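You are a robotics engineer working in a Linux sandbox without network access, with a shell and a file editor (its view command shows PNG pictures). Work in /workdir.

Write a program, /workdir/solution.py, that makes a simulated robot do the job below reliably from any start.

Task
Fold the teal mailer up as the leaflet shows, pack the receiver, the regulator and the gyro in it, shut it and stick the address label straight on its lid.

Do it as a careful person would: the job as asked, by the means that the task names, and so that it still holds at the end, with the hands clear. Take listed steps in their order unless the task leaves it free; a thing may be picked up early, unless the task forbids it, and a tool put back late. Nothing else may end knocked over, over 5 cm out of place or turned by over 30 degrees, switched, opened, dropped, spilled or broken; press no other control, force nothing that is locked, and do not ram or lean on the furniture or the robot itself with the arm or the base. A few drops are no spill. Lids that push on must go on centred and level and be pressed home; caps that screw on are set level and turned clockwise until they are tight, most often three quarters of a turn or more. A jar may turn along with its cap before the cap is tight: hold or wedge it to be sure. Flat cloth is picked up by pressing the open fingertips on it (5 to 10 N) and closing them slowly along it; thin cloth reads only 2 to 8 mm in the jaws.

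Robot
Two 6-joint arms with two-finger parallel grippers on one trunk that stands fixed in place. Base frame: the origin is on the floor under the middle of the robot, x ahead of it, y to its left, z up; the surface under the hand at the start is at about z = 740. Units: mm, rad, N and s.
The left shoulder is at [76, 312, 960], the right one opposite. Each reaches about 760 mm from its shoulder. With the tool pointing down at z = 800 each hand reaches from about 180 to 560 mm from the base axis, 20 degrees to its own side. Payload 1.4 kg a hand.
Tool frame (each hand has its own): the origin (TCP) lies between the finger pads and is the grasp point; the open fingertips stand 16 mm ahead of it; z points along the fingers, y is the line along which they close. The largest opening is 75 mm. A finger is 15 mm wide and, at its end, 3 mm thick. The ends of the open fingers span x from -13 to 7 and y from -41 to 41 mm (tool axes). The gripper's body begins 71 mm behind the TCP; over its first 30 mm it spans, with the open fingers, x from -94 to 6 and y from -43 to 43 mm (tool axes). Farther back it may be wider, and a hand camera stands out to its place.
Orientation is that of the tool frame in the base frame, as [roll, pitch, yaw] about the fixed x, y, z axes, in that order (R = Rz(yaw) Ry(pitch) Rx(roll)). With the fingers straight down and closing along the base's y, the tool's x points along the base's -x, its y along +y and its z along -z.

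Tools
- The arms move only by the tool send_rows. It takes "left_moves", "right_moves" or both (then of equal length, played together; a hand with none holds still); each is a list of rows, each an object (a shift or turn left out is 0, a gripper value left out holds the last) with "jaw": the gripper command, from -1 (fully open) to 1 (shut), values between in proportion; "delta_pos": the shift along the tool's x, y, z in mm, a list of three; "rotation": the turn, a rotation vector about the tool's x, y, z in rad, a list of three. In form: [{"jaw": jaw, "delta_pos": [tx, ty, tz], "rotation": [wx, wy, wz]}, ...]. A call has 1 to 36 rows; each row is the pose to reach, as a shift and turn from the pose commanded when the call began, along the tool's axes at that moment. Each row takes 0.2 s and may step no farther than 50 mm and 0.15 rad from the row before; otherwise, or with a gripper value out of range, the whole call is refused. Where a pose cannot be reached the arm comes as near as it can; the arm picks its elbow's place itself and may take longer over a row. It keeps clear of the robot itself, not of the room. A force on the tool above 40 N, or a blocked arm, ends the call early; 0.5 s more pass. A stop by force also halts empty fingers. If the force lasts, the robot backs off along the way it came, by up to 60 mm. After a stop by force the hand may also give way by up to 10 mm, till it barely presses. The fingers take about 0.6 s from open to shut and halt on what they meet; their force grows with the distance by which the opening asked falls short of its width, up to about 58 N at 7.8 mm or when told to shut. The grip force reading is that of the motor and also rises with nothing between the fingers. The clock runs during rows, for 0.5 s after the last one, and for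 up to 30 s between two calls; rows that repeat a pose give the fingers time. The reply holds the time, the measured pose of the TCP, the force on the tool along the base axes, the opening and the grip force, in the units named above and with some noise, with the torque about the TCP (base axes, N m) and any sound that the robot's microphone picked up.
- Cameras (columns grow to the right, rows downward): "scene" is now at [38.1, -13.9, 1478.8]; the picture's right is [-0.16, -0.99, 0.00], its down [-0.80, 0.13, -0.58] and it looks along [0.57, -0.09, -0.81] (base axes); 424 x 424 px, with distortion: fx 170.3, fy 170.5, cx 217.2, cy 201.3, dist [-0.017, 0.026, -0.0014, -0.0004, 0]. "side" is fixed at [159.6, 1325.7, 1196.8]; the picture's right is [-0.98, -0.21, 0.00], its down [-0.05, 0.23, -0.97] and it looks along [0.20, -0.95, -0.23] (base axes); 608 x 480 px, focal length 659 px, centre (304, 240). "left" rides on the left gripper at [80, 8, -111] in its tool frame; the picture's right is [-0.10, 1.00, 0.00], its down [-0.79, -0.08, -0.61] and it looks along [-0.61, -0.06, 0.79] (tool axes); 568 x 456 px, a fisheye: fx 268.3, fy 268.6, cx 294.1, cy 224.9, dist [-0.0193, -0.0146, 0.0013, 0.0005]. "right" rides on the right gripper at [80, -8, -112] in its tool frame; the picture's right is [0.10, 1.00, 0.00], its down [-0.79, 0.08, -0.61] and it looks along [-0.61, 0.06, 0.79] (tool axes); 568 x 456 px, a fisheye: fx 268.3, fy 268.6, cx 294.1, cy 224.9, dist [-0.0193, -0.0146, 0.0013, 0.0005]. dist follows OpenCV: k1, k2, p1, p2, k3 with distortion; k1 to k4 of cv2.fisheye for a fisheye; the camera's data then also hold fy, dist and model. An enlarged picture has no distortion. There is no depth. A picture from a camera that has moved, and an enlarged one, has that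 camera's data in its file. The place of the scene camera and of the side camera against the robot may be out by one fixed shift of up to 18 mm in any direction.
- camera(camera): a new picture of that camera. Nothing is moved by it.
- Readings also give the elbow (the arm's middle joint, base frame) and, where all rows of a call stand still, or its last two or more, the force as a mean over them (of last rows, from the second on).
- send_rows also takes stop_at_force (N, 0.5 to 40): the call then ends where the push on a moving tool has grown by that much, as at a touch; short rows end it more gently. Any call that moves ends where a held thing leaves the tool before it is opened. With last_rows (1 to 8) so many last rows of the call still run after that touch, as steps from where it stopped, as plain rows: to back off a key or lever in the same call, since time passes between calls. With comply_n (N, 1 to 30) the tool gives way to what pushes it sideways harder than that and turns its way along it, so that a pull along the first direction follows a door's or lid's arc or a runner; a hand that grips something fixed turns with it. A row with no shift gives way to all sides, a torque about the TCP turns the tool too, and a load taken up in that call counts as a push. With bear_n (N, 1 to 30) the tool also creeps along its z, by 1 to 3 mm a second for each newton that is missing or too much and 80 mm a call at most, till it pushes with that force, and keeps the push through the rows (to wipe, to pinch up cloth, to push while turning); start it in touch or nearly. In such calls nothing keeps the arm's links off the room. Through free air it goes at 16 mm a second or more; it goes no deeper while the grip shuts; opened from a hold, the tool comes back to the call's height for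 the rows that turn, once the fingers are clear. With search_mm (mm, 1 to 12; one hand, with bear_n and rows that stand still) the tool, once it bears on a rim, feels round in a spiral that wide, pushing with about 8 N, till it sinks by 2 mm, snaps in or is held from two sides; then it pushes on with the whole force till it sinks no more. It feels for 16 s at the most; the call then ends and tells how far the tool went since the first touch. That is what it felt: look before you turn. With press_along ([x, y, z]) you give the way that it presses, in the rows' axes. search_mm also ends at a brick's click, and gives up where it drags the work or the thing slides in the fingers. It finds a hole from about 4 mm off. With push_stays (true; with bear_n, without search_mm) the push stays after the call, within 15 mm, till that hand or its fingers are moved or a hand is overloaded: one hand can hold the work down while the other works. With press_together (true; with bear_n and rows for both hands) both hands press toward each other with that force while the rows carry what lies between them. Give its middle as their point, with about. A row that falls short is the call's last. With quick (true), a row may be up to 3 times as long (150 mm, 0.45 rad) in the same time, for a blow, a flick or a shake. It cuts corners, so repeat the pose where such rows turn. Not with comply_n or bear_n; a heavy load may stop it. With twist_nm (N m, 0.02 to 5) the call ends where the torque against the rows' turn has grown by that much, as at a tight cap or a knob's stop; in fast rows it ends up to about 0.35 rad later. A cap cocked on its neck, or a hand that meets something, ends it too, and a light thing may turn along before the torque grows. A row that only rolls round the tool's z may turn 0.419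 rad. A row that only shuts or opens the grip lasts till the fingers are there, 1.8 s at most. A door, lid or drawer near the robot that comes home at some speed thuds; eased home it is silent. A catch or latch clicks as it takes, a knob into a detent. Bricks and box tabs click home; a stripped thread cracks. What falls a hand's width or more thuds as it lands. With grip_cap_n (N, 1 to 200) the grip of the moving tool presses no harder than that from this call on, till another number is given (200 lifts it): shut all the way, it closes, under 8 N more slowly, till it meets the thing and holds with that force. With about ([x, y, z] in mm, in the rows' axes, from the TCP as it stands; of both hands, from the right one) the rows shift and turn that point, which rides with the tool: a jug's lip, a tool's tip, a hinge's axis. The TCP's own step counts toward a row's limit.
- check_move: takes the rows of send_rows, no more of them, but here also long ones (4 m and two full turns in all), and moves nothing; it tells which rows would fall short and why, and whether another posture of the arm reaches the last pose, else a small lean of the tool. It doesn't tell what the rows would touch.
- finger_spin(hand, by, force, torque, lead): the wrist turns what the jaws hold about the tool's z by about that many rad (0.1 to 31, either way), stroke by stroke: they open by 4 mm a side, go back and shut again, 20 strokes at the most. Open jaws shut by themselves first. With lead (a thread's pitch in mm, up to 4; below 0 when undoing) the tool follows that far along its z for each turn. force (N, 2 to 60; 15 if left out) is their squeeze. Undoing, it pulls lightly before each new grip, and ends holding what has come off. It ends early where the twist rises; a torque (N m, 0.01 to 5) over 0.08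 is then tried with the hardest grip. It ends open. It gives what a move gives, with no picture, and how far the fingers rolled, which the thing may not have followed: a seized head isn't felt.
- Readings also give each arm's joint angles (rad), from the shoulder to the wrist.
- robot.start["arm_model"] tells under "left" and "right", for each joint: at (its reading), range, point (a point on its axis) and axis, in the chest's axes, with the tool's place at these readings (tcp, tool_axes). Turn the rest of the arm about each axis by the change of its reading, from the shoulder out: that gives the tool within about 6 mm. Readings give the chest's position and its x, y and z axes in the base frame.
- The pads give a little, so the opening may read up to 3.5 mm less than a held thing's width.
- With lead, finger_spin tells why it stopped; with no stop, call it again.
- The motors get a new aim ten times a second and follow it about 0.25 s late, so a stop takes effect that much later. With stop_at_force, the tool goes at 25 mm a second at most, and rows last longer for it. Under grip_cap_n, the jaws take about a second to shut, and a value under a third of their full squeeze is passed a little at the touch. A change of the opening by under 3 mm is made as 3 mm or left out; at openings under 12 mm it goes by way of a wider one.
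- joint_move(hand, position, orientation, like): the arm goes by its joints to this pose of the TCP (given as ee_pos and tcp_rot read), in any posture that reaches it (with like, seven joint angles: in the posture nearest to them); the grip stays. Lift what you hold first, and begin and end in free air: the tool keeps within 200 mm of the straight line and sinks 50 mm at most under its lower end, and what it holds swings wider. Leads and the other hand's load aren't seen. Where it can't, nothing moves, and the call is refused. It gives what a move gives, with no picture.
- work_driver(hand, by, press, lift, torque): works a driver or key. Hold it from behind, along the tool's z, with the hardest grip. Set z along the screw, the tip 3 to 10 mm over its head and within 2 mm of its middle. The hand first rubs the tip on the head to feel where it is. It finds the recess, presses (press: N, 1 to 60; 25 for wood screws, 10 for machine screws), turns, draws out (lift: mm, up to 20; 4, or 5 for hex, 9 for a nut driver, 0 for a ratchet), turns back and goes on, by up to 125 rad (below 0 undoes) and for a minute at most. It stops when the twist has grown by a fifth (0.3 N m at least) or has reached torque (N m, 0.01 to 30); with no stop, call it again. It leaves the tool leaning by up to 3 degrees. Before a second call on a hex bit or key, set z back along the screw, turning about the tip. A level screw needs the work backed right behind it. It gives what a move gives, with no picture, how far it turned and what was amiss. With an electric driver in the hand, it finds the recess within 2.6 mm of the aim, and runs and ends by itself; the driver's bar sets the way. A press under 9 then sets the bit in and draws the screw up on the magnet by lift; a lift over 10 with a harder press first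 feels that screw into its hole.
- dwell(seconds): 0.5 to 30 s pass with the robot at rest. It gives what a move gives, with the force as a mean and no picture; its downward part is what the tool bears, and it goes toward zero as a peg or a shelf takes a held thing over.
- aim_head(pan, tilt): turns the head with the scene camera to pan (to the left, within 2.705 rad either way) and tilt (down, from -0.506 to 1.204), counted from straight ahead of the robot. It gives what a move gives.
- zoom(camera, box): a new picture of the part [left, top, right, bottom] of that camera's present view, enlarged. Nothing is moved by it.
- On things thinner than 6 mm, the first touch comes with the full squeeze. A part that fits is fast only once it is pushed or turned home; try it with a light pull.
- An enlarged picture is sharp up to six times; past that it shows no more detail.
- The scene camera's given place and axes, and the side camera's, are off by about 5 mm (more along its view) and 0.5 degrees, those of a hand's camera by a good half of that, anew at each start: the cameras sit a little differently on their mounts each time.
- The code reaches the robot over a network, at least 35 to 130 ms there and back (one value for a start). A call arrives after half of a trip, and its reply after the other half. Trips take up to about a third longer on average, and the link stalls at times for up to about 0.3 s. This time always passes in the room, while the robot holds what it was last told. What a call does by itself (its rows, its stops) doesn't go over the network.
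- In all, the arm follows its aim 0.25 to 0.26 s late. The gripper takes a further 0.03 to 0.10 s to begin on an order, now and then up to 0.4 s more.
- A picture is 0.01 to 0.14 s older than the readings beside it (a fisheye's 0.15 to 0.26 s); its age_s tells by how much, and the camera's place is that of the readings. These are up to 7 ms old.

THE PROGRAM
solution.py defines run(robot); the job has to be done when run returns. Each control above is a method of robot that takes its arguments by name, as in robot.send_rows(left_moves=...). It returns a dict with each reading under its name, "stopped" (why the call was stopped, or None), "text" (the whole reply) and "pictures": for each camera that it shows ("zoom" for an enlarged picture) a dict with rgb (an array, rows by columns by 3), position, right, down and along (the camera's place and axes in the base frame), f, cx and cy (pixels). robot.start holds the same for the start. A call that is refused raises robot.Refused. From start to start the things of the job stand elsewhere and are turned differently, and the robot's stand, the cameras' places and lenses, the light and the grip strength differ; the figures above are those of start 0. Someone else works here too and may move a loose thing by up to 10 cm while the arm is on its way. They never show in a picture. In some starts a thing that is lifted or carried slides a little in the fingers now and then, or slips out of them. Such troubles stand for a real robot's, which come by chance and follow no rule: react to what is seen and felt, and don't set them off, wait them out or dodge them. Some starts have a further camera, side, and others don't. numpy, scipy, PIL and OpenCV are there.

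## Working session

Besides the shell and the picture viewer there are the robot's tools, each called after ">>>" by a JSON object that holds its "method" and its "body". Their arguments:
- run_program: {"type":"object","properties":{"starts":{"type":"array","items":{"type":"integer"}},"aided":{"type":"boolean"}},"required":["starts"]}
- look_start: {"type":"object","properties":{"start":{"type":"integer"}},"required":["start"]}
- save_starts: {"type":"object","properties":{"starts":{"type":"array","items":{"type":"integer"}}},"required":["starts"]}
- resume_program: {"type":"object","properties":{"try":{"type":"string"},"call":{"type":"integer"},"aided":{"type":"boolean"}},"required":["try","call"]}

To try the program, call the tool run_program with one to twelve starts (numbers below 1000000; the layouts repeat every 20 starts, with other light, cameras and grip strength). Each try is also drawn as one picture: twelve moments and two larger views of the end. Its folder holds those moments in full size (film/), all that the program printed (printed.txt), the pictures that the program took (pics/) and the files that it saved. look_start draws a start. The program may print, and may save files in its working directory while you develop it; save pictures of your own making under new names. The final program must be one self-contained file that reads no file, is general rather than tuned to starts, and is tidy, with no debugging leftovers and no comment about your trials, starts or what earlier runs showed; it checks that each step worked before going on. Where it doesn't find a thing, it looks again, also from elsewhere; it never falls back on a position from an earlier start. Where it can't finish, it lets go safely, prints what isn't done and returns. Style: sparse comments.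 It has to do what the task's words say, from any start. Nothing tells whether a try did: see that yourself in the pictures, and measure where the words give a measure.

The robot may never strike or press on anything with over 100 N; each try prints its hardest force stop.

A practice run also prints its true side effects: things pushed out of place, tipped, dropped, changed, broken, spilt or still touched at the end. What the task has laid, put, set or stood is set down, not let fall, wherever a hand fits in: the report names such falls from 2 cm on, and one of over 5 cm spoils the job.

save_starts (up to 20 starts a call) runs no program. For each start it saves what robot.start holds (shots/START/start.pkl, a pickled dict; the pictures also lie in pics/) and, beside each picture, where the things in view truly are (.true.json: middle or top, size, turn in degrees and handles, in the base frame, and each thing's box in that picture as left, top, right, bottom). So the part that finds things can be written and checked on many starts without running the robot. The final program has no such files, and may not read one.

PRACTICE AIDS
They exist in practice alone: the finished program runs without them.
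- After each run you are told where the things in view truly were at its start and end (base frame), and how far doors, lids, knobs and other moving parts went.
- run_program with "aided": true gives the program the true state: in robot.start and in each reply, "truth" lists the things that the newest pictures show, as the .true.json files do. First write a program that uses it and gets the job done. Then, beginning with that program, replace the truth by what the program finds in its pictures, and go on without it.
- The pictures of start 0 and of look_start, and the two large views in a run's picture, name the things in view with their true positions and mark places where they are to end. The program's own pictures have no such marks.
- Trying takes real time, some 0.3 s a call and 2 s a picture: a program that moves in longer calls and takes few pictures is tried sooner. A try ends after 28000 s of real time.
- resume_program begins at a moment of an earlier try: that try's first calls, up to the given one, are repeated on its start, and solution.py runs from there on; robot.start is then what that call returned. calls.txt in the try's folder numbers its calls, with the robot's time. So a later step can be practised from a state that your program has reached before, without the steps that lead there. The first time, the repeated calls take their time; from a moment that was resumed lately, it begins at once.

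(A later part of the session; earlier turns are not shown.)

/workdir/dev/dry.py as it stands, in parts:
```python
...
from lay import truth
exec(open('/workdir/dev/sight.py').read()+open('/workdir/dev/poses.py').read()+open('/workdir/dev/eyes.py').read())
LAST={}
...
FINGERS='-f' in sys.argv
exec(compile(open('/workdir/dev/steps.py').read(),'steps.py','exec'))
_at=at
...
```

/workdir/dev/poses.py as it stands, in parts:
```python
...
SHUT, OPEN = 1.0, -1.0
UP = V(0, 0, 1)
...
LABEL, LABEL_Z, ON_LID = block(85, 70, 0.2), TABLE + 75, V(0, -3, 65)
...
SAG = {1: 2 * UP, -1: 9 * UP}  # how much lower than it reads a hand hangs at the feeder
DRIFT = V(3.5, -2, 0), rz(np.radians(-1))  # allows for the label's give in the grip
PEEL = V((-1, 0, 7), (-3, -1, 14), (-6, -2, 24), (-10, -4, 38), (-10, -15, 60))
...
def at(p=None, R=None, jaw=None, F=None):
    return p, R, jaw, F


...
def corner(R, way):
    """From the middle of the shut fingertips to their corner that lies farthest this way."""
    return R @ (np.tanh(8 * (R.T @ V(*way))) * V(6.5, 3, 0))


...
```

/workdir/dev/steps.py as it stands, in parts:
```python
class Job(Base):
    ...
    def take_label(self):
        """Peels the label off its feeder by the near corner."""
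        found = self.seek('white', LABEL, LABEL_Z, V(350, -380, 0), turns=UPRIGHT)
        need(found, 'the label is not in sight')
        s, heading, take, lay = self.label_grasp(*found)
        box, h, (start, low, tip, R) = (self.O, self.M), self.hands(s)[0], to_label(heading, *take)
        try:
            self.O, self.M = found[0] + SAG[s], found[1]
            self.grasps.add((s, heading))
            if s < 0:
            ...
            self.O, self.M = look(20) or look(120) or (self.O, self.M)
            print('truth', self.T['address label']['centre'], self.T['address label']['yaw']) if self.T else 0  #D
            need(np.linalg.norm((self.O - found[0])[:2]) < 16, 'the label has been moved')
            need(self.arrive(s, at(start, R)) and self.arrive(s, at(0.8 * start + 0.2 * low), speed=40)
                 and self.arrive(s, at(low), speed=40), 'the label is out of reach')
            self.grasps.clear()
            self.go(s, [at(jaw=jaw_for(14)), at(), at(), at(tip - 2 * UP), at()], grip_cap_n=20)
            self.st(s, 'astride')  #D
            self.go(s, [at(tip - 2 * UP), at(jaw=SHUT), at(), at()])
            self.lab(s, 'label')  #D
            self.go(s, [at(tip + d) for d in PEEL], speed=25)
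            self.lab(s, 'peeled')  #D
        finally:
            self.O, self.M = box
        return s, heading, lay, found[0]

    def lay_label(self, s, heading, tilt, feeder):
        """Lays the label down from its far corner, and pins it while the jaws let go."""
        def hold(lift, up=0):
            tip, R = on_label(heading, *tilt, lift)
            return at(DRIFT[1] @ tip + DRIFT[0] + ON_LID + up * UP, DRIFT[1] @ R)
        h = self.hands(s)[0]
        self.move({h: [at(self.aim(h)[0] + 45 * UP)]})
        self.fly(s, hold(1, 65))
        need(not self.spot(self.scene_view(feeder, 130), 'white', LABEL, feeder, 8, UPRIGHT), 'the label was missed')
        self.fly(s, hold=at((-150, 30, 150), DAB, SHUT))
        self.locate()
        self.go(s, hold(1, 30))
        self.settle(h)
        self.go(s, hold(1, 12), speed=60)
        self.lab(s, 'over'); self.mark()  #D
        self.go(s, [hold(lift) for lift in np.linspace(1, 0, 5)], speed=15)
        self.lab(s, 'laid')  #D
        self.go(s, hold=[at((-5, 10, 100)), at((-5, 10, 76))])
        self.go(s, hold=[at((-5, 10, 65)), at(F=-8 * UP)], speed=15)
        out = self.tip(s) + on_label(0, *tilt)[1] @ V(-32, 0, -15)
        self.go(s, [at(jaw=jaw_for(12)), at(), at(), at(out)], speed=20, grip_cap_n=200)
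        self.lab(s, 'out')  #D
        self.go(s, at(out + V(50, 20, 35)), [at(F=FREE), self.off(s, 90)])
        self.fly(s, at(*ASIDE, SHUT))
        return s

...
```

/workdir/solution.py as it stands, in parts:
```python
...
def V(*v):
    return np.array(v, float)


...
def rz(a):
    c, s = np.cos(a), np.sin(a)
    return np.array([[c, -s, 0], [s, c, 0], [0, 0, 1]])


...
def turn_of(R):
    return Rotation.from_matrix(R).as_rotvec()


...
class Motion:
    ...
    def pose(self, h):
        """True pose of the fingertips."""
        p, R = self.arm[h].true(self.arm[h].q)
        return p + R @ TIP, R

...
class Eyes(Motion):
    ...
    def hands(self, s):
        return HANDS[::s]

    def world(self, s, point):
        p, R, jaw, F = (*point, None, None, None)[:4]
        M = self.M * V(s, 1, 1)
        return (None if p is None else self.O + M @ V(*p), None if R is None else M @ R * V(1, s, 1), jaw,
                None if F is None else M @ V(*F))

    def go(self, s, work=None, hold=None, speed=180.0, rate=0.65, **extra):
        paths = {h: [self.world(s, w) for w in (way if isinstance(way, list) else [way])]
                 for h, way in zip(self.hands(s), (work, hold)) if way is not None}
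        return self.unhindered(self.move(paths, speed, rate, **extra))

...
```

```bash
cd /workdir; cat dev/t27.py | head -40; ./lg 117 105 106 107 | cut -c1-120
```

```text
import sys,glob,pickle,re
exec(''.join(open(f'/workdir/dev/{n}.py').read()+'\n' for n in ('core','box','sight','poses')))
np.set_printoptions(precision=1,suppress=True)
for s in map(int,sys.argv[2].split(',')):
    d=f'/workdir/runs/{int(sys.argv[1]):03d}_start{s}'; txt=open(d+'/out.txt').read().replace('np.float64','')
    txt=txt[txt.rindex('\nlabel ('):]; plan=eval(txt.split('\n')[1][6:]); _,sd,heading,take,lay=plan
    log=pickle.load(open(d+'/log.pkl','rb')); n=lambda tag:int(re.search(r'\[(\d+)\] '+tag,txt)[1])
    st=pickle.load(open(f'{d}/state{n("over")}.pkl','rb')); h=HANDS[::sd][0]; arm=Arm(h); arm.__dict__.update(st['arm'][h])
    def pose(k):
        r=[l[2] for l in log[:k] if 'left_ee_pos' in l[2]][-1]
        p,R=arm.true(arm.ik(V(*r[h+'_ee_pos']),Rotation.from_euler('xyz',r[h+'_tcp_rot']).as_matrix())[0]); return p+R@TIP,R
    line=txt[:txt.index('\ntruth')].split('\n')[-1]; v=[float(x) for x in re.findall(r'-?\d+\.?\d*',line)]
    S=V(sd,1,1); L=rz(np.radians(v[3])); O,M=st['vars']['O'],st['vars']['M']
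    p,R=pose(n('label')); tip,Q=on_label(heading,*take); e1=np.degrees(turn_of(R@(L*S@Q*V(1,sd,1)).T)); d1=L.T@(p-v[:3])-S*tip
    p,R=pose(n('laid')); tip,Q=on_label(heading,*lay); e2=np.degrees(turn_of(R@(M*S@Q*V(1,sd,1)).T)); d2=M.T@(p-O)-S*(tip+ON_LID)
    T={t['name']:t for l in log for t in l[2].get('truth',[])}; m,t=T['teal mailer'],T['address label']
    end=rz(-np.radians(m['yaw']))@(V(*t['centre'])-m['centre'])
    last=[float(x) for x in re.findall(r'-?\d+\.?\d*',[l for l in txt.split('\n') if 'spot white' in l][-1])]
    fs=pickle.load(open(sorted(glob.glob(d+'/state*.pkl'),key=lambda f:int(re.findall(r'state(\d+)',f)[0]))[-1],'rb'))['vars']
    print(s,sd,heading,take,lay,'pinch',L.T@e1,d1[:2],'lay',M.T@e2,d2[:2],'pred',round(e2[2]-e1[2],1),(d2-d1)[:2],'| end',t['yaw']-m['yaw'],round(last[3]-np.degrees(np.arctan2(fs['M'][1,0],fs['M'][0,0])),1),end[:2])
== 105
label ((7.25637569278365), 1, 10, (34, 30), (25, 30))
  spot white [ 407.8 -479.8  814.4] -67.7 0.9 105 0.93
truth [391.0, -485.0, 815.0] -70.0
[337] arrive  r 18,-54,0 d -3,-2,0 F 0,-1,2 w40
[338] arrive  r 19,-47,-2 d -3,-1,2 F 0,0,0 w40
[339] arrive  r 26,-12,1 d -5,-4,-1 F -1,-1,-1 w40
[340] arrive  r 27,-13,0 d -6,-3,0 F 0,0,-1 w40
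[341] arrive  r 27,-13,0 d -6,-3,0 F 0,0,-1 w40
[343] astride  r 22,-16,19 d -1,0,-5 F 0,0,-1 w13
[345] label  r 18,-16,21 d 3,0,-6 F 0,0,-1
   label [471.8 -19.   86. ] 16.0 0 [815.0, 839.0]
[347] peeled  r 8,-35,78 d 2,4,-1 F 0,0,-1
   label [474.8 -19.2  74. ] 16.0 0 [815.0, 816.0]
  spot white [ 411.5 -474.8  816. ] -67.8 0.83 106 0.88
RETRY the label was missed
  locate near [0.1 0.1] 0.0 {} 254 1.0
  locate near [-0.2  0.1] -0.0 {} 253 0.99
  spot white [428.3 -58.4 805. ] -136.2 -0.21 1 0.02
  spot white [428.3 -58.4 805. ] -136.2 -0.21 1 0.02
  spot white [ 411.6 -475.1  815.6] -67.7 0.89 106 0.93
label ((7.262672686543114), 1, 10, (34, 30), (25, 30))
  spot white [ 408.3 -478.3  814. ] -67.3 0.9 104 0.92
truth [391.0, -486.0, 815.0] -70.0
[365] arrive  r 19,-52,4 d -4,-3,-4 F 0,0,2 w40
[366] arrive  r 18,-54,0 d -3,-2,0 F 0,0,0 w40
[367] arrive  r 19,-45,-1 d -3,-2,1 F 0,0,0 w40
[368] arrive  r 27,-15,0 d -6,-1,0 F -2,-1,0 w40
[369] arrive  r 27,-14,0 d -6,-2,0 F 0,-1,1 w40
[370] arrive  r 26,-14,0 d -5,-2,0 F 1,0,-1 w40
[372] astride  r 24,-15,19 d -4,-1,-5 F 1,-1,-1 w13
[374] label  r 25,-20,17 d -4,4,-3 F 1,-1,0
   label [468.8 -18.7  88. ] 19.0 3 [814.0, 843.0]
[376] peeled  r 10,-34,78 d 1,3,-1 F 0,0,0
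   label [471.5 -38.  121. ] 24.0 53 [820.0, 904.0]
  spot white [ 436.1 -471.5  815.9] -67.2 -0.14 35 0.9
  spot white [ 436.1 -471.5  815.9] -67.2 -0.14 35 0.9
  locate near [0.5 0. ] 0.3 {} 94 0.91
[384] over  l -149,29,144 d -1,2,6 F -1,-2,-1
   label [-13.4   9.  103. ] 6.0 47 [805.0, 882.0]
MARK 384
[386] laid  r 26,-16,79 d -1,-7,0 F 1,-1,3
   label [-3.2  9.3 75. ] 3.0 1 [804.0, 828.0]
[390] out  w12 l -7,6,63 d 2,4,2 F -2,0,14
   label [ 0.8  9.  64. ] 3.0 2 [802.0, 808.0]
[398] dabbed  l -150,-4,144 d 0,4,6 F 1,2,-1
   label [ 0.9 10.  64. ] 3.0 2 [803.0, 807.0]
  locate near [-0.3 -1.1] 0.4 {} 257 0.99
  spot white [387.8  -1.8 806.7] -79.6 0.91 110 1.0
clock 867.0
MARK 401
MARK 401
== 106
label ((10.285728455870375), -1, 90, (10, 30), (5, 20))
[342]  ! left hand out of reach, approached as far as the arm can: row 31 (row 31: the arm would meet the othe
[343]  ! left hand out of reach, approached as far as the arm can: row 1 (row 1: the arm would meet the other 
  spot white [ 309.8 -401.7  826. ] -56.9 0.85 104 0.87
truth [318.0, -404.0, 815.0] -58.0
[346] arrive  l 63,-16,-3 d 1,-1,3 F 1,0,0 w40
[347] arrive  l 55,-16,-3 d 0,-1,3 F 3,1,2 w40
[348] arrive  l 25,-19,-2 d -2,1,2 F 6,1,0 w40
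[349] astride  l 29,-23,-8 d -5,6,18 F -1,-2,-2 w15
[351] label  l 24,-27,11 d -1,9,-1 F -1,-2,-1
   label [395.7 -89.8  83. ] 30.0 0 [815.0, 834.0]
[353] peeled  l 15,-31,60 d -2,-1,12 F 2,1,-1
   label [397.6 -91.  109. ] 30.0 41 [817.0, 882.0]
  spot white [ 300.2 -406.1  814.7] -48.3 -0.11 4 0.06
  spot white [ 300.2 -406.1  814.7] -48.3 -0.11 4 0.06
  locate near [ 0.8 -0. ] -0.3 {} 175 1.0
[361] over  r -152,28,146 d 2,2,4 F 0,-2,0
   label [ 1.2  2.9 89. ] 2.0 30 [805.0, 854.0]
MARK 361
[363] laid  l 29,-30,70 d -1,6,3 F 0,0,1
   label [ 4.1  0.7 68. ] 2.0 2 [803.0, 816.0]
[367] out  l 58,-44,84 d 1,5,1 F -1,1,0 w12 r -9,5,66 d 4,5,-1 F 0,0,12
   label [ 3.1  1.8 64. ] 3.0 2 [802.0, 808.0]
[375] dabbed  r -152,-4,147 d 2,4,3 F 1,1,0
   label [ 3.1  1.8 63. ] 3.0 2 [802.0, 806.0]
  locate near [-0.6  0.1] -0.4 {} 241 1.0
  spot white [380.5  -9.4 806.8] -84.6 0.94 110 1.0
clock 825.0
MARK 378
MARK 378
== 107
label ((6.986946792466403), -1, 90, (18, 30), (5, 20))
  spot white [ 262.9 -356.4  824.2] -88.0 0.79 102 0.73
truth [251.0, -363.0, 815.0] -91.0
[328] arrive  l 63,-21,-6 d 0,3,6 F 0,1,0 w40
[329] arrive  l 62,-19,-4 d 0,2,4 F 0,0,1 w40
[330] arrive  l 62,-18,-4 d 0,1,4 F 1,0,1 w40
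[332] arrive  l 56,-15,-4 d -1,-2,4 F 3,-2,1 w40
[333] arrive  l 55,-16,-4 d -1,-2,4 F 2,0,0 w40
[334] arrive  l 54,-16,-3 d 0,-2,3 F 0,0,2 w40
[335] arrive  l 28,-17,-6 d -5,0,6 F 4,-2,1 w40
[336] arrive  l 24,-20,-7 d -2,2,7 F 3,-1,1 w40
[337] arrive  l 24,-20,-8 d -2,2,8 F 3,-1,1 w40
[339]  ! stopped in row 5 (left hand): the held thing left the tool; the commanded pose is now the measured on
[339] astride  l 26,-27,-5 d 0,0,0 F 1,-1,-1 w13
[341] label  l 23,-24,11 d 0,6,0 F -1,-1,-1
   label [ 352.7 -137.2   85. ] -2.0 0 [815.0, 837.0]
[343] peeled  l 14,-31,71 d -1,-1,2 F -3,1,0
   label [ 352.6 -140.2  122. ] -2.0 41 [829.0, 897.0]
  spot white [ 259.9 -361.6  815.7] -43.7 -0.07 7 0.16
  spot white [ 259.9 -361.6  815.7] -43.7 -0.07 7 0.16
  locate near [0.5 0. ] -0.3 {} 178 0.98
[351] over  r -150,28,150 d 0,2,0 F 0,-1,0
   label [ 4.1  2.9 97. ] 3.0 28 [817.0, 860.0]
MARK 351
[353] laid  l 32,-27,71 d -3,4,2 F 1,-2,2
   label [-3.   2.1 71. ] 5.0 5 [804.0, 819.0]
[357] out  l 59,-40,86 d -1,2,-1 F -1,0,0 w12 r -5,8,68 d 0,2,-3 F 0,-1,10
   label [-4.   1.1 65. ] 4.0 3 [804.0, 807.0]
[365] dabbed  r -151,0,149 d 1,0,1 F 1,2,0
   label [-4.   1.1 63. ] 4.0 2 [802.0, 806.0]
  locate near [0.1 0.6] -0.1 {} 246 1.0
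  spot white [382.1   4.1 806.7] -83.0 0.9 110 1.0
clock 784.3
MARK 368
MARK 368
```

```bash
cd /workdir; python3 dev/t27.py 117 100,101,103,104,105,107,110,114,116,117,106,119; echo; python3 dev/t27.py 114 80,84,87,92,93,94,95,96,97,85,90,99
```

```text
100 -1 40 (10, 10) (25, 30) pinch [-0.4 -0.2 -0.7] [-0.4 -2.1] lay [-0.2  0.4  0.8] [-4.1 -2.6] pred 1.5 [-3.7 -0.6] | end 0.0 0.6 [-3.  7.]
101 -1 90 (10, 10) (5, 20) pinch [-0.9 -0.3 -1.8] [-2.7 -5.5] lay [-0.6  0.2  0.9] [-3.5 -3. ] pred 2.8 [-0.8  2.5] | end 2.0 2.1 [8. 5.]
103 -1 70 (10, 10) (10, 20) pinch [ 0.2 -0.3 -0.3] [ 0.1 -2.1] lay [0.3 0.5 0.7] [-6.5 -6.1] pred 0.9 [-6.6 -4. ] | end 0.0 -0.2 [ 1.9 -3.1]
104 1 30 (42, 30) (25, 35) pinch [-2.  -0.9 -1.4] [ 0.2 -2.4] lay [-0.1 -0.2 -0.6] [ 2.4 -3.1] pred 0.8 [ 2.2 -0.7] | end 3.0 2.6 [3.  2.1]
105 1 10 (34, 30) (25, 30) pinch [-0.7 -1.1 -1.5] [ 4.4 -3.6] lay [ 1.  -0.1 -1.1] [4.4 4.1] pred 0.4 [-0.   7.8] | end 3.0 3.3 [ 0.9 10. ]
107 -1 90 (18, 30) (5, 20) pinch [-2.2  1.6 -2.9] [-0.4 -6.4] lay [-1.2  0.4  1. ] [-6.2 -6.4] pred 4.0 [-5.8  0. ] | end 4.0 4.3 [-4.   1.1]
110 1 40 (34, 10) (25, 25) pinch [-1.   0.8 -0.2] [-1.5 -4.2] lay [-0.  -0.4 -1. ] [ 4.1 -1.5] pred -0.8 [5.6 2.7] | end 1.0 0.4 [4.2 2.7]
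114 1 10 (18, 20) (25, 25) pinch [ 0.3 -0.2 -1. ] [ 3.1 -0.2] lay [ 1.   0.2 -1.3] [3.  3.6] pred -0.3 [-0.1  3.8] | end 0.0 0.2 [-2.4  5.3]
116 1 40 (34, 20) (25, 25) pinch [-2.   0.8 -0.5] [-2.3 -5.8] lay [ 0.2 -0.5 -1. ] [ 3.1 -1.6] pred -0.5 [5.4 4.2] | end -1.0 -0.9 [5.5 7.6]
117 1 20 (42, 20) (25, 25) pinch [-1.5  1.8 -1.4] [-0.8 -6.3] lay [-0.2 -0.3 -1.1] [ 3.2 -1.3] pred 0.3 [4. 5.] | end 2.0 1.5 [1.9 5. ]
106 -1 90 (10, 30) (5, 20) pinch [-0.5 -0.7 -1.4] [-0.7 -8.9] lay [-0.7  0.1  1.3] [-3.7 -8.7] pred 2.7 [-3.1  0.3] | end 3.0 2.4 [3.1 1.8]
119 -1 80 (10, 30) (10, 20) pinch [-0.7  1.  -2.4] [ 0.5 -4. ] lay [-0.2  0.1  0.8] [-3.3 -2.3] pred 3.2 [-3.7  1.7] | end 2.0 1.8 [-1.1  3. ]

80 -1 40 (10, 10) (25, 25) pinch [-0.9  0.9 -0.9] [-4.6 -8.1] lay [ 0.9 -0.1  0.9] [-8.6 -5.5] pred 1.9 [-4.   2.6] | end -1.0 -0.9 [-5.5  5.5]
84 1 30 (42, 30) (25, 35) pinch [-1.   0.6 -0.9] [ 2.6 -5.9] lay [ 0.  -0.2 -0.7] [ 8.4 -6.6] pred 0.2 [ 5.8 -0.7] | end 0.0 0.4 [7. 2.]
87 -1 90 (26, 20) (5, 20) pinch [-1.3  1.  -0.4] [-18.5 -77.8] lay [-0.6  0.5  1.1] [-7.8 -7.2] pred 1.4 [10.7 70.6] | end 2.0 2.3 [0. 0.]
92 -1 70 (10, 10) (10, 20) pinch [ 0.  -0.5 -0.1] [-2.7 -5. ] lay [-0.3 -0.1  1. ] [-7.4 -7.1] pred 1.1 [-4.7 -2.1] | end -2.0 -1.2 [0. 1.]
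93 -1 70 (10, 10) (10, 20) pinch [-0.3 -0.4  0.2] [-2.9 -2.6] lay [0.2 0.2 0.7] [-9.1 -6.6] pred 0.5 [-6.3 -4. ] | end 0.0 -0.5 [ 2.8 -2.3]
94 1 10 (18, 20) (25, 25) pinch [ 0.   0.5 -0.5] [ 5.6 -5. ] lay [ 0.4  0.  -1.3] [ 7.5 -4.7] pred -0.8 [1.9 0.3] | end 0.0 -0.5 [0.1 2. ]
95 -1 90 (18, 20) (5, 20) pinch [ 0.1 -0.5 -0.3] [-3.2 -7.2] lay [ 0.1 -0.1  0.9] [-5.8 -5.9] pred 1.2 [-2.6  1.4] | end 0.0 0.3 [ 2. -0.]
96 -1 40 (26, 10) (25, 30) pinch [-0.1 -0.7 -0.5] [-0.3 -4.5] lay [-0.5  0.3  0.7] [-7.7 -5.8] pred 1.2 [-7.4 -1.3] | end 1.0 -0.1 [-7.   0.2]
97 1 10 (42, 10) (25, 30) pinch [-0.3 -0.5 -1.2] [ 9.6 -4.9] lay [ 1.4  0.2 -1.4] [5.2 1. ] pred -0.2 [-4.4  5.8] | end 2.0 1.9 [-5.6  5.4]
85 1 10 (34, 30) (20, 30) pinch [-0.2  2.4 -1.4] [-0.2 -9.2] lay [ 0.3 -0.  -0.9] [ 7.9 -7.2] pred 0.4 [8.1 2. ] | end 1.0 1.6 [7.2 3.6]
90 1 40 (34, 10) (25, 35) pinch [-0.4  0.8  0. ] [ 1.6 -6.9] lay [ 0.  -0.  -1.2] [ 8.4 -6.2] pred -1.2 [6.8 0.7] | end -1.0 -0.8 [4. 1.]
99 -1 80 (10, 30) (10, 20) pinch [ 0.1 -0.3  0.3] [-2.6 -2.7] lay [ 0.3 -0.2  0.9] [-7.  -5.7] pred 0.5 [-4.5 -3. ] | end -1.0 -1.0 [-0. -7.]
```

```bash
cd /workdir; python3 - <<'E'
p='/workdir/dev/steps.py'; s=open(p).read()
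def rep(a,b):
    global s
    assert s.count(a)==1,a
    s=s.replace(a,b)
rep("self.go(s, [at(tip - 2 * UP), at(jaw=SHUT), at(), at()])\n",
    "self.go(s, [at(tip - 2 * UP, R), at(jaw=SHUT), at(), at()])\n            skew = s * turn_of(self.pose(h)[1] @ self.world(s, at(tip, R))[1].T)[2]\n            print('skew', np.degrees(skew))  #D\n")
rep("return s, heading, lay, found[0]","return s, heading, lay, found[0], np.clip(skew, -0.05, 0.05)")
rep("def lay_label(self, s, heading, tilt, feeder):","def lay_label(self, s, heading, tilt, feeder, skew):")
rep("return at(DRIFT[1] @ tip + DRIFT[0] + ON_LID + up * UP, DRIFT[1] @ R)\n        h = self.hands(s)[0]\n",
    "return at(spin @ tip + DRIFT + ON_LID + up * UP, spin @ R)\n        h, spin = self.hands(s)[0], rz(TWIST + 1.4 * skew)\n")
rep('"""Peels the label off its feeder by the near corner."""','"""Peels the label off its feeder by the near corner. Gives the grasp, and how far askew it came out."""')
open(p,'w').write(s)
p='/workdir/dev/poses.py'; s=open(p).read()
rep("DRIFT = V(3.5, -2, 0), rz(np.radians(-1))  # allows for the label's give in the grip","DRIFT, TWIST = V(3.5, -5, 0), np.radians(-1)  # allow for the label's give in the grip")
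open(p,'w').write(s)
E
grep -n "TWIST\|DRIFT" dev/{core,box,sight,poses,eyes,steps}.py; ./build; python3 -m pyflakes solution.py 2>&1 | head; awk 'length>130' solution.py | wc -l; grep -n "print(\|open(\|#" solution.py | cut -c1-150; wc solution.py
```

```text
dev/poses.py:15:DRIFT, TWIST = V(3.5, -5, 0), np.radians(-1)  # allow for the label's give in the grip
dev/steps.py:771:            return at(spin @ tip + DRIFT + ON_LID + up * UP, spin @ R)
dev/steps.py:772:        h, spin = self.hands(s)[0], rz(TWIST + 1.4 * skew)
python3.13: No module named pyflakes
0
79:# ---------------------------------------------------------------- arms
90:    # joint offsets, base shift, base tilt, camera shift, camera turn
334:# ---------------------------------------------------------------- the mailer
335:# Its frame: the middle of the base on the table, x along it to the right, y toward the lid.
385:# ---------------------------------------------------------------- sight
386:# A solid is a list of prisms, each two matching rings of points. Tints are log(R/G), log(B/G).
462:    if colour == 'teal':  # the card's shaded faces look green, and its cut edges like the table
513:# ---------------------------------------------------------------- the job
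514:# Steps are written for the right hand at work and the left one holding; s = -1 mirrors them.
522:# colour, size and place along the mailer
526:SAG = {1: 2 * UP, -1: 9 * UP}  # how much lower than it reads a hand hangs at the feeder
527:DRIFT, TWIST = V(3.5, -5, 0), np.radians(-1)  # allow for the label's give in the grip
604:# ---------------------------------------------------------------- hands and eyes
1092:        if s < 0:  # the lid's weight has bent the back wall out, and its ear would be in the way
1542:            print(f'Stopped: {trouble}. Not done:', ', '.join(name for name, _ in plan[k:]))
1544:    print('The mailer is folded, packed, shut and labelled.')
 1544 10535 77592 solution.py
```

>>> {"method": "run_program", "body": {"starts": [120,121,124,125,126,127,132,133,134,135,136,137], "aided": false}}

```text
start 120: the program ran to its end; ended at 780 s after 353 calls; force stops 0; side effects: none; picture: runs/118_start120/film.png
truly, at the start (base frame, mm): teal mailer middle [334.0, -87.0, 741.0], turned -80.0 degrees; receiver middle [533.0, 291.0, 752.0], turned 17.0 degrees; teal mailer inside top [338.0, -87.0, 743.0], turned -80.0 degrees; regulator middle [559.0, 221.0, 753.0], turned 24.0 degrees; gyro middle [507.0, 362.0, 752.0], turned 26.0 degrees; address label middle [354.0, -434.0, 815.0], turned -109.0 degrees; teal mailer front wall middle [248.0, -103.0, 741.0], turned to -0.0 degrees (shut 90.0, open 0.0); teal mailer right outer wall middle [357.0, -210.0, 741.0], turned to -0.0 degrees (shut 90.0, open 0.0); teal mailer back wall middle [421.0, -72.0, 741.0], turned to -0.0 degrees (shut 90.0, open 0.0); teal mailer right front ear middle [270.0, -216.0, 741.0], turned to -0.0 degrees (shut 90.0, open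 0.0); teal mailer right wall top middle [363.0, -245.0, 741.0], turned to 0.0 degrees (shut 90.0, open 0.0); sunscreen middle [315.0, 535.0, 781.0], turned -100.0 degrees; teal mailer right back ear middle [440.0, -185.0, 741.0], turned to 0.0 degrees (shut 90.0, open 0.0); teal mailer left outer wall middle [312.0, 36.0, 741.0], turned to -0.0 degrees (shut 90.0, open 0.0); teal mailer left front ear middle [228.0, 10.0, 741.0], turned to -0.0 degrees (shut 90.0, open 0.0); teal mailer left back ear middle [399.0, 41.0, 741.0], turned to 0.0 degrees (shut 90.0, open 0.0)
truly, at the end (base frame, mm): teal mailer middle [360.0, -5.0, 741.0], turned -90.0 degrees; receiver middle [350.0, -5.0, 751.0], turned -2.0 degrees; teal mailer inside top [364.0, -5.0, 743.0], turned -90.0 degrees; regulator middle [352.0, 44.0, 752.0], turned 0.0 degrees; gyro middle [349.0, -53.0, 751.0], turned -2.0 degrees; address label middle [362.0, -2.0, 804.0], turned -90.0 degrees; sunscreen middle [315.0, 535.0, 781.0], turned -100.0 degrees; label feeder middle [399.0, -450.0, 777.0], turned -109.0 degrees; stopwatch middle [314.0, 616.0, 748.0], turned -75.0 degrees; field tray middle [445.0, 580.0, 755.0], turned 0.0 degrees; teal mailer right wall top middle [360.0, -95.0, 804.0], turned to 92.7 degrees (shut 90.0, open 0.0); teal mailer right front ear middle [328.0, -95.0, 772.0], turned to 89.5 degrees (shut 90.0, open 0.0); teal mailer left wall top middle [360.0, 86.0, 804.0], turned to 92.9 degrees (shut 90.0, open 0.0); teal mailer right outer wall middle [360.0, -98.0, 773.0], turned to 89.6 degrees (shut 90.0, open 0.0); teal mailer left front ear middle [329.0, 86.0, 772.0], turned to 89.9 degrees (shut 90.0, open 0.0); teal mailer right inner wall middle [360.0, -91.0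, 773.0], turned to 86.7 degrees (shut 90.0, open 0.0)
truly, parts that move: teal mailer front wall turns from 90 (shut) to 0 (open) degrees: -0 at the start, -0 to 137 on the way, 89.4 at the end; teal mailer right outer wall turns from 90 (shut) to 0 (open) degrees: -0 at the start, -0 to 90.6 on the way, 89.6 at the end; teal mailer back wall turns from 90 (shut) to 0 (open) degrees: -0 at the start, -0 to 148.8 on the way, 91 at the end; teal mailer right front ear turns from 90 (shut) to 0 (open) degrees: -0 at the start, -4.5 to 170.9 on the way, 89.5 at the end; teal mailer right wall top turns from 90 (shut) to 0 (open) degrees: 0 at the start, 0 to 98.5 on the way, 92.7 at the end; teal mailer right back ear turns from 90 (shut) to 0 (open) degrees: 0 at the start, -29.2 to 169.1 on the way, 89.5 at the end; teal mailer left outer wall turns from 90 (shut) to 0 (open) degrees: -0 at the start, -0.2 to 90.7 on the way, 89.6 at the end; teal mailer left front ear turns from 90 (shut) to 0 (open) degrees: -0 at the start, -4.5 to 170.6 on the way, 89.9 at the end
The mailer is folded, packed, shut and labelled.

start 121: the program ran to its end; ended at 889 s after 409 calls; force stops 0; side effects: none; picture: runs/118_start121/film.png
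truly, at the start (base frame, mm): teal mailer middle [237.0, 4.0, 741.0], turned -77.0 degrees; receiver middle [443.0, 393.0, 752.0], turned 61.0 degrees; teal mailer inside top [241.0, 5.0, 743.0], turned -77.0 degrees; regulator middle [510.0, 360.0, 753.0], turned 68.0 degrees; gyro middle [376.0, 426.0, 752.0], turned 70.0 degrees; address label middle [278.0, -338.0, 815.0], turned -98.0 degrees; teal mailer back wall middle [323.0, 23.0, 741.0], turned to -0.0 degrees (shut 90.0, open 0.0); teal mailer right back ear middle [346.0, -89.0, 741.0], turned to 0.0 degrees (shut 90.0, open 0.0); teal mailer front wall middle [151.0, -15.0, 741.0], turned to -0.0 degrees (shut 90.0, open 0.0); teal mailer right outer wall middle [264.0, -118.0, 741.0], turned to -0.0 degrees (shut 90.0, open 0.0); teal mailer left back ear middle [296.0, 135.0, 741.0], turned to 0.0 degrees (shut 90.0, open 0.0); teal mailer left outer wall middle [209.0, 126.0, 741.0], turned to -0.0 degrees (shut 90.0, open 0.0); teal mailer lid middle [407.0, 42.0, 741.0], turned to -0.0 degrees (shut 90.0, open 0.0); teal mailer right wall top middle [271.0, -152.0, 741.0], turned to 0.0 degrees (shut 90.0, open 0.0); teal mailer right front ear middle [177.0, -127.0, 741.0], turned to -0.0 degrees (shut 90.0, open 0.0); teal mailer left wall top middle [202.0, 160.0, 741.0], turned to 0.0 degrees (shut 90.0, open 0.0)
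truly, at the end (base frame, mm): teal mailer middle [373.0, 3.0, 741.0], turned -90.0 degrees; receiver middle [366.0, 6.0, 751.0], turned -1.0 degrees; teal mailer inside top [377.0, 3.0, 743.0], turned -90.0 degrees; regulator middle [369.0, 52.0, 752.0], turned -1.0 degrees; gyro middle [367.0, -44.0, 751.0], turned -1.0 degrees; address label middle [371.0, -4.0, 804.0], turned -92.0 degrees; label feeder middle [324.0, -352.0, 777.0], turned -95.0 degrees; sunscreen middle [215.0, 635.0, 781.0], turned -100.0 degrees; spares tray middle [443.0, 394.0, 746.0], turned 64.0 degrees; field tray middle [345.0, 680.0, 755.0], turned 0.0 degrees; teal mailer left wall top middle [373.0, 93.0, 804.0], turned to 92.8 degrees (shut 90.0, open 0.0); teal mailer right wall top middle [372.0, -87.0, 804.0], turned to 92.6 degrees (shut 90.0, open 0.0); teal mailer left front ear middle [342.0, 93.0, 772.0], turned to 89.8 degrees (shut 90.0, open 0.0); stopwatch middle [214.0, 716.0, 748.0], turned -75.0 degrees; teal mailer right front ear middle [341.0, -87.0, 772.0], turned to 89.5 degrees (shut 90.0, open 0.0); teal mailer left outer wall middle [373.0, 96.0, 773.0], turned to 89.6 degrees (shut 90.0, open 0.0)
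truly, parts that move: teal mailer back wall turns from 90 (shut) to 0 (open) degrees: -0 at the start, -0 to 147.5 on the way, 90.9 at the end; teal mailer right back ear turns from 90 (shut) to 0 (open) degrees: 0 at the start, -26.3 to 169.7 on the way, 89.5 at the end; teal mailer front wall turns from 90 (shut) to 0 (open) degrees: -0 at the start, -0 to 136.4 on the way, 89.4 at the end; teal mailer right outer wall turns from 90 (shut) to 0 (open) degrees: -0 at the start, -0 to 90.6 on the way, 89.6 at the end; teal mailer left back ear turns from 90 (shut) to 0 (open) degrees: 0 at the start, -10.4 to 145.5 on the way, 89.5 at the end; teal mailer left outer wall turns from 90 (shut) to 0 (open) degrees: -0 at the start, -0.3 to 90.6 on the way, 89.6 at the end; teal mailer lid turns from 90 (shut) to 0 (open) degrees: -0 at the start, -12.5 to 91.5 on the way, 91.5 at the end; teal mailer right wall top turns from 90 (shut) to 0 (open) degrees: 0 at the start, 0 to 98.1 on the way, 92.6 at the end
The mailer is folded, packed, shut and labelled.

start 124: the program ran to its end; ended at 804 s after 353 calls; force stops 0; side effects: none; picture: runs/118_start124/film.png
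truly, at the start (base frame, mm): teal mailer middle [258.0, -112.0, 741.0], turned -104.0 degrees; receiver middle [343.0, 270.0, 752.0], turned -10.0 degrees; teal mailer inside top [262.0, -113.0, 743.0], turned -104.0 degrees; regulator middle [335.0, 195.0, 753.0], turned -3.0 degrees; gyro middle [351.0, 345.0, 752.0], turned -1.0 degrees; address label middle [328.0, -466.0, 815.0], turned -94.0 degrees; teal mailer back wall middle [343.0, -134.0, 741.0], turned to -0.0 degrees (shut 90.0, open 0.0); teal mailer left inner wall middle [306.0, 76.0, 741.0], turned to 0.0 degrees (shut 90.0, open 0.0); teal mailer left wall top middle [297.0, 43.0, 741.0], turned to 0.0 degrees (shut 90.0, open 0.0); teal mailer left outer wall middle [289.0, 9.0, 741.0], turned to -0.0 degrees (shut 90.0, open 0.0); teal mailer left back ear middle [370.0, -22.0, 741.0], turned to 0.0 degrees (shut 90.0, open 0.0); teal mailer right back ear middle [314.0, -245.0, 741.0], turned to 0.0 degrees (shut 90.0, open 0.0); teal mailer lid middle [427.0, -155.0, 741.0], turned to -0.0 degrees (shut 90.0, open 0.0); teal mailer right outer wall middle [227.0, -234.0, 741.0], turned to -0.0 degrees (shut 90.0, open 0.0); teal mailer front wall middle [173.0, -91.0, 741.0], turned to 0.0 degrees (shut 90.0, open 0.0); teal mailer left front ear middle [202.0, 20.0, 741.0], turned to -0.0 degrees (shut 90.0, open 0.0)
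truly, at the end (base frame, mm): teal mailer middle [377.0, -5.0, 741.0], turned -87.0 degrees; receiver middle [379.0, -10.0, 751.0], turned 0.0 degrees; teal mailer inside top [381.0, -5.0, 743.0], turned -87.0 degrees; regulator middle [368.0, 41.0, 752.0], turned -2.0 degrees; gyro middle [368.0, -56.0, 751.0], turned 1.0 degrees; address label middle [378.0, -6.0, 804.0], turned -89.0 degrees; sunscreen middle [215.0, 485.0, 781.0], turned -100.0 degrees; label feeder middle [375.0, -470.0, 777.0], turned -94.0 degrees; stopwatch middle [214.0, 566.0, 748.0], turned -75.0 degrees; spares tray middle [349.0, 272.0, 746.0], turned -5.0 degrees; field tray middle [345.0, 530.0, 755.0], turned 0.0 degrees; teal mailer right wall top middle [382.0, -95.0, 804.0], turned to 91.7 degrees (shut 90.0, open 0.0); teal mailer right front ear middle [350.0, -97.0, 772.0], turned to 89.5 degrees (shut 90.0, open 0.0); teal mailer left wall top middle [373.0, 85.0, 804.0], turned to 92.8 degrees (shut 90.0, open 0.0); teal mailer left front ear middle [341.0, 83.0, 772.0], turned to 89.9 degrees (shut 90.0, open 0.0); teal mailer right outer wall middle [382.0, -99.0, 773.0], turned to 89.6 degrees (shut 90.0, open 0.0)
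truly, parts that move: teal mailer back wall turns from 90 (shut) to 0 (open) degrees: -0 at the start, -0 to 147.7 on the way, 90.9 at the end; teal mailer left inner wall turns from 90 (shut) to 0 (open) degrees: 0 at the start, -0.8 to 110.5 on the way, 86.6 at the end; teal mailer left wall top turns from 90 (shut) to 0 (open) degrees: 0 at the start, -0.7 to 97.4 on the way, 92.8 at the end; teal mailer left outer wall turns from 90 (shut) to 0 (open) degrees: -0 at the start, -0.1 to 90.6 on the way, 89.6 at the end; teal mailer left back ear turns from 90 (shut) to 0 (open) degrees: 0 at the start, -10.8 to 148.9 on the way, 89.5 at the end; teal mailer right back ear turns from 90 (shut) to 0 (open) degrees: 0 at the start, -27 to 165.6 on the way, 89.5 at the end; teal mailer lid turns from 90 (shut) to 0 (open) degrees: -0 at the start, -12.2 to 91.5 on the way, 91.5 at the end; teal mailer right outer wall turns from 90 (shut) to 0 (open) degrees: -0 at the start, -0 to 90.6 on the way, 89.6 at the end
The mailer is folded, packed, shut and labelled.

start 125: the program ran to its end; ended at 813 s after 362 calls; force stops 0; side effects: none; picture: runs/118_start125/film.png
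truly, at the start (base frame, mm): teal mailer middle [399.0, -82.0, 741.0], turned -75.0 degrees; receiver middle [596.0, 251.0, 752.0], turned -116.0 degrees; teal mailer inside top [403.0, -81.0, 743.0], turned -75.0 degrees; regulator middle [527.0, 280.0, 753.0], turned -109.0 degrees; gyro middle [665.0, 222.0, 752.0], turned -107.0 degrees; address label middle [391.0, -485.0, 815.0], turned -70.0 degrees; sunscreen middle [315.0, 485.0, 781.0], turned -100.0 degrees; teal mailer front wall middle [315.0, -105.0, 741.0], turned to 0.0 degrees (shut 90.0, open 0.0); teal mailer right front ear middle [346.0, -215.0, 741.0], turned to -0.0 degrees (shut 90.0, open 0.0); stopwatch middle [314.0, 566.0, 748.0], turned -75.0 degrees; teal mailer left front ear middle [285.0, 6.0, 741.0], turned to -0.0 degrees (shut 90.0, open 0.0); teal mailer right outer wall middle [432.0, -202.0, 741.0], turned to -0.0 degrees (shut 90.0, open 0.0); teal mailer left outer wall middle [366.0, 39.0, 741.0], turned to -0.0 degrees (shut 90.0, open 0.0); teal mailer right wall top middle [441.0, -236.0, 741.0], turned to 0.0 degrees (shut 90.0, open 0.0); field tray middle [445.0, 530.0, 755.0], turned 0.0 degrees; teal mailer back wall middle [484.0, -58.0, 741.0], turned to -0.0 degrees (shut 90.0, open 0.0)
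truly, at the end (base frame, mm): teal mailer middle [378.0, -18.0, 741.0], turned -90.0 degrees; receiver middle [373.0, -19.0, 751.0], turned 180.0 degrees; teal mailer inside top [382.0, -18.0, 743.0], turned -90.0 degrees; regulator middle [369.0, 34.0, 752.0], turned -179.0 degrees; gyro middle [366.0, -67.0, 751.0], turned 177.0 degrees; address label middle [376.0, -26.0, 804.0], turned -91.0 degrees; sunscreen middle [315.0, 485.0, 781.0], turned -100.0 degrees; stopwatch middle [314.0, 566.0, 748.0], turned -75.0 degrees; label feeder middle [436.0, -469.0, 777.0], turned -70.0 degrees; field tray middle [445.0, 530.0, 755.0], turned 0.0 degrees; teal mailer right wall top middle [379.0, -108.0, 804.0], turned to 92.5 degrees (shut 90.0, open 0.0); teal mailer right front ear middle [347.0, -108.0, 772.0], turned to 89.5 degrees (shut 90.0, open 0.0); teal mailer left wall top middle [377.0, 72.0, 804.0], turned to 92.7 degrees (shut 90.0, open 0.0); teal mailer right outer wall middle [379.0, -111.0, 773.0], turned to 89.6 degrees (shut 90.0, open 0.0); teal mailer left front ear middle [345.0, 72.0, 772.0], turned to 89.8 degrees (shut 90.0, open 0.0); teal mailer right inner wall middle [379.0, -104.0, 773.0], turned to 86.9 degrees (shut 90.0, open 0.0)
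truly, parts that move: teal mailer front wall turns from 90 (shut) to 0 (open) degrees: 0 at the start, 0 to 137.3 on the way, 89.3 at the end; teal mailer right front ear turns from 90 (shut) to 0 (open) degrees: -0 at the start, -4.9 to 169.8 on the way, 89.5 at the end; teal mailer left front ear turns from 90 (shut) to 0 (open) degrees: -0 at the start, -4.9 to 168.8 on the way, 89.8 at the end; teal mailer right outer wall turns from 90 (shut) to 0 (open) degrees: -0 at the start, -0 to 90.6 on the way, 89.6 at the end; teal mailer left outer wall turns from 90 (shut) to 0 (open) degrees: -0 at the start, -0.2 to 90.6 on the way, 89.6 at the end; teal mailer right wall top turns from 90 (shut) to 0 (open) degrees: 0 at the start, 0 to 98.8 on the way, 92.5 at the end; teal mailer back wall turns from 90 (shut) to 0 (open) degrees: -0 at the start, -0 to 148.9 on the way, 91.1 at the end; teal mailer right inner wall turns from 90 (shut) to 0 (open) degrees: 0 at the start, -0.1 to 109.7 on the way, 86.9 at the end
The mailer is folded, packed, shut and labelled.

start 126: the program ran to its end; ended at 818 s after 370 calls; force stops 0; side effects: none; picture: runs/118_start126/film.png
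truly, at the start (base frame, mm): teal mailer middle [279.0, -43.0, 741.0], turned -100.0 degrees; receiver middle [565.0, 332.0, 752.0], turned 102.0 degrees; teal mailer inside top [282.0, -44.0, 743.0], turned -100.0 degrees; regulator middle [637.0, 352.0, 753.0], turned 109.0 degrees; gyro middle [493.0, 312.0, 752.0], turned 111.0 degrees; address label middle [318.0, -404.0, 815.0], turned -58.0 degrees; sunscreen middle [265.0, 585.0, 781.0], turned -100.0 degrees; teal mailer right outer wall middle [256.0, -166.0, 741.0], turned to -0.0 degrees (shut 90.0, open 0.0); teal mailer front wall middle [192.0, -27.0, 741.0], turned to -0.0 degrees (shut 90.0, open 0.0); teal mailer right front ear middle [172.0, -140.0, 741.0], turned to -0.0 degrees (shut 90.0, open 0.0); teal mailer back wall middle [365.0, -59.0, 741.0], turned to -0.0 degrees (shut 90.0, open 0.0); teal mailer right wall top middle [250.0, -200.0, 741.0], turned to 0.0 degrees (shut 90.0, open 0.0); teal mailer right back ear middle [343.0, -172.0, 741.0], turned to 0.0 degrees (shut 90.0, open 0.0); teal mailer right inner wall middle [243.0, -234.0, 741.0], turned to 0.0 degrees (shut 90.0, open 0.0); teal mailer left outer wall middle [301.0, 80.0, 741.0], turned to -0.0 degrees (shut 90.0, open 0.0); stopwatch middle [264.0, 666.0, 748.0], turned -75.0 degrees
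truly, at the end (base frame, mm): teal mailer middle [374.0, -7.0, 741.0], turned -91.0 degrees; receiver middle [369.0, -5.0, 751.0], turned 178.0 degrees; teal mailer inside top [378.0, -7.0, 743.0], turned -91.0 degrees; regulator middle [376.0, 42.0, 752.0], turned 177.0 degrees; gyro middle [374.0, -55.0, 751.0], turned 178.0 degrees; address label middle [374.0, -9.0, 804.0], turned -93.0 degrees; label feeder middle [359.0, -379.0, 777.0], turned -57.0 degrees; sunscreen middle [265.0, 585.0, 781.0], turned -100.0 degrees; stopwatch middle [264.0, 666.0, 748.0], turned -75.0 degrees; field tray middle [395.0, 630.0, 755.0], turned 0.0 degrees; teal mailer right wall top middle [371.0, -97.0, 804.0], turned to 92.5 degrees (shut 90.0, open 0.0); teal mailer right outer wall middle [371.0, -100.0, 773.0], turned to 89.6 degrees (shut 90.0, open 0.0); teal mailer left wall top middle [376.0, 83.0, 804.0], turned to 92.7 degrees (shut 90.0, open 0.0); teal mailer right inner wall middle [371.0, -93.0, 773.0], turned to 86.9 degrees (shut 90.0, open 0.0); teal mailer left front ear middle [344.0, 84.0, 772.0], turned to 89.8 degrees (shut 90.0, open 0.0); teal mailer right lid wing middle [373.0, -86.0, 779.0], turned to 97.9 degrees (shut 90.0, open 0.0)
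truly, parts that move: teal mailer right outer wall turns from 90 (shut) to 0 (open) degrees: -0 at the start, -0 to 90.6 on the way, 89.6 at the end; teal mailer front wall turns from 90 (shut) to 0 (open) degrees: -0 at the start, -0 to 136.4 on the way, 89.4 at the end; teal mailer right front ear turns from 90 (shut) to 0 (open) degrees: -0 at the start, -3.4 to 171.1 on the way, 89.5 at the end; teal mailer back wall turns from 90 (shut) to 0 (open) degrees: -0 at the start, -0 to 147.6 on the way, 91 at the end; teal mailer right wall top turns from 90 (shut) to 0 (open) degrees: 0 at the start, -0.1 to 98.1 on the way, 92.5 at the end; teal mailer right back ear turns from 90 (shut) to 0 (open) degrees: 0 at the start, -26.6 to 170.2 on the way, 89.5 at the end; teal mailer right inner wall turns from 90 (shut) to 0 (open) degrees: 0 at the start, -0.1 to 111.4 on the way, 86.9 at the end; teal mailer left outer wall turns from 90 (shut) to 0 (open) degrees: -0 at the start, -0.1 to 90.6 on the way, 89.6 at the end
The mailer is folded, packed, shut and labelled.

start 127: the program ran to its end; ended at 810 s after 359 calls; force stops 0; side effects: none; picture: runs/118_start127/film.png
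truly, at the start (base frame, mm): teal mailer middle [263.0, -44.0, 741.0], turned -102.0 degrees; receiver middle [308.0, 342.0, 752.0], turned -145.0 degrees; teal mailer inside top [267.0, -45.0, 743.0], turned -102.0 degrees; regulator middle [262.0, 402.0, 753.0], turned -138.0 degrees; gyro middle [353.0, 283.0, 752.0], turned -136.0 degrees; address label middle [251.0, -363.0, 815.0], turned -91.0 degrees; label feeder middle [299.0, -363.0, 777.0], turned -91.0 degrees; teal mailer left inner wall middle [305.0, 146.0, 741.0], turned to 0.0 degrees (shut 90.0, open 0.0); spares tray middle [308.0, 342.0, 746.0], turned -142.0 degrees; teal mailer left wall top middle [298.0, 112.0, 741.0], turned to 0.0 degrees (shut 90.0, open 0.0); teal mailer left outer wall middle [290.0, 78.0, 741.0], turned to -0.0 degrees (shut 90.0, open 0.0); teal mailer right inner wall middle [221.0, -233.0, 741.0], turned to 0.0 degrees (shut 90.0, open 0.0); teal mailer left front ear middle [203.0, 87.0, 741.0], turned to -0.0 degrees (shut 90.0, open 0.0); teal mailer left back ear middle [373.0, 50.0, 741.0], turned to 0.0 degrees (shut 90.0, open 0.0); teal mailer right wall top middle [229.0, -200.0, 741.0], turned to 0.0 degrees (shut 90.0, open 0.0); teal mailer right back ear middle [323.0, -175.0, 741.0], turned to 0.0 degrees (shut 90.0, open 0.0)
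truly, at the end (base frame, mm): teal mailer middle [373.0, -17.0, 741.0], turned -94.0 degrees; receiver middle [369.0, -17.0, 751.0], turned 175.0 degrees; teal mailer inside top [377.0, -17.0, 743.0], turned -94.0 degrees; regulator middle [367.0, 32.0, 752.0], turned 175.0 degrees; gyro middle [363.0, -64.0, 751.0], turned 175.0 degrees; address label middle [377.0, -17.0, 804.0], turned -93.0 degrees; label feeder middle [300.0, -363.0, 777.0], turned -91.0 degrees; spares tray middle [310.0, 344.0, 746.0], turned -142.0 degrees; sunscreen middle [215.0, 585.0, 781.0], turned -100.0 degrees; field tray middle [345.0, 630.0, 755.0], turned 0.0 degrees; stopwatch middle [214.0, 666.0, 748.0], turned -75.0 degrees; teal mailer right wall top middle [368.0, -107.0, 804.0], turned to 92.2 degrees (shut 90.0, open 0.0); teal mailer right front ear middle [336.0, -105.0, 772.0], turned to 89.5 degrees (shut 90.0, open 0.0); teal mailer right outer wall middle [367.0, -110.0, 773.0], turned to 89.6 degrees (shut 90.0, open 0.0); teal mailer right inner wall middle [368.0, -103.0, 773.0], turned to 87.1 degrees (shut 90.0, open 0.0); teal mailer left wall top middle [379.0, 73.0, 804.0], turned to 92.7 degrees (shut 90.0, open 0.0)
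truly, parts that move: teal mailer left inner wall turns from 90 (shut) to 0 (open) degrees: 0 at the start, 0 to 106.6 on the way, 86.6 at the end; teal mailer left wall top turns from 90 (shut) to 0 (open) degrees: 0 at the start, -0.3 to 98 on the way, 92.7 at the end; teal mailer left outer wall turns from 90 (shut) to 0 (open) degrees: -0 at the start, -0.1 to 90.6 on the way, 89.6 at the end; teal mailer right inner wall turns from 90 (shut) to 0 (open) degrees: 0 at the start, -0.1 to 106.5 on the way, 87.1 at the end; teal mailer left front ear turns from 90 (shut) to 0 (open) degrees: -0 at the start, -4.2 to 169.3 on the way, 90 at the end; teal mailer left back ear turns from 90 (shut) to 0 (open) degrees: 0 at the start, -12.3 to 153.5 on the way, 89.5 at the end; teal mailer right wall top turns from 90 (shut) to 0 (open) degrees: 0 at the start, -0.1 to 98.2 on the way, 92.2 at the end; teal mailer right back ear turns from 90 (shut) to 0 (open) degrees: 0 at the start, -29 to 172 on the way, 89.5 at the end
The mailer is folded, packed, shut and labelled.

start 132: the program ran to its end; ended at 822 s after 373 calls; force stops 0; side effects: none; picture: runs/118_start132/film.png
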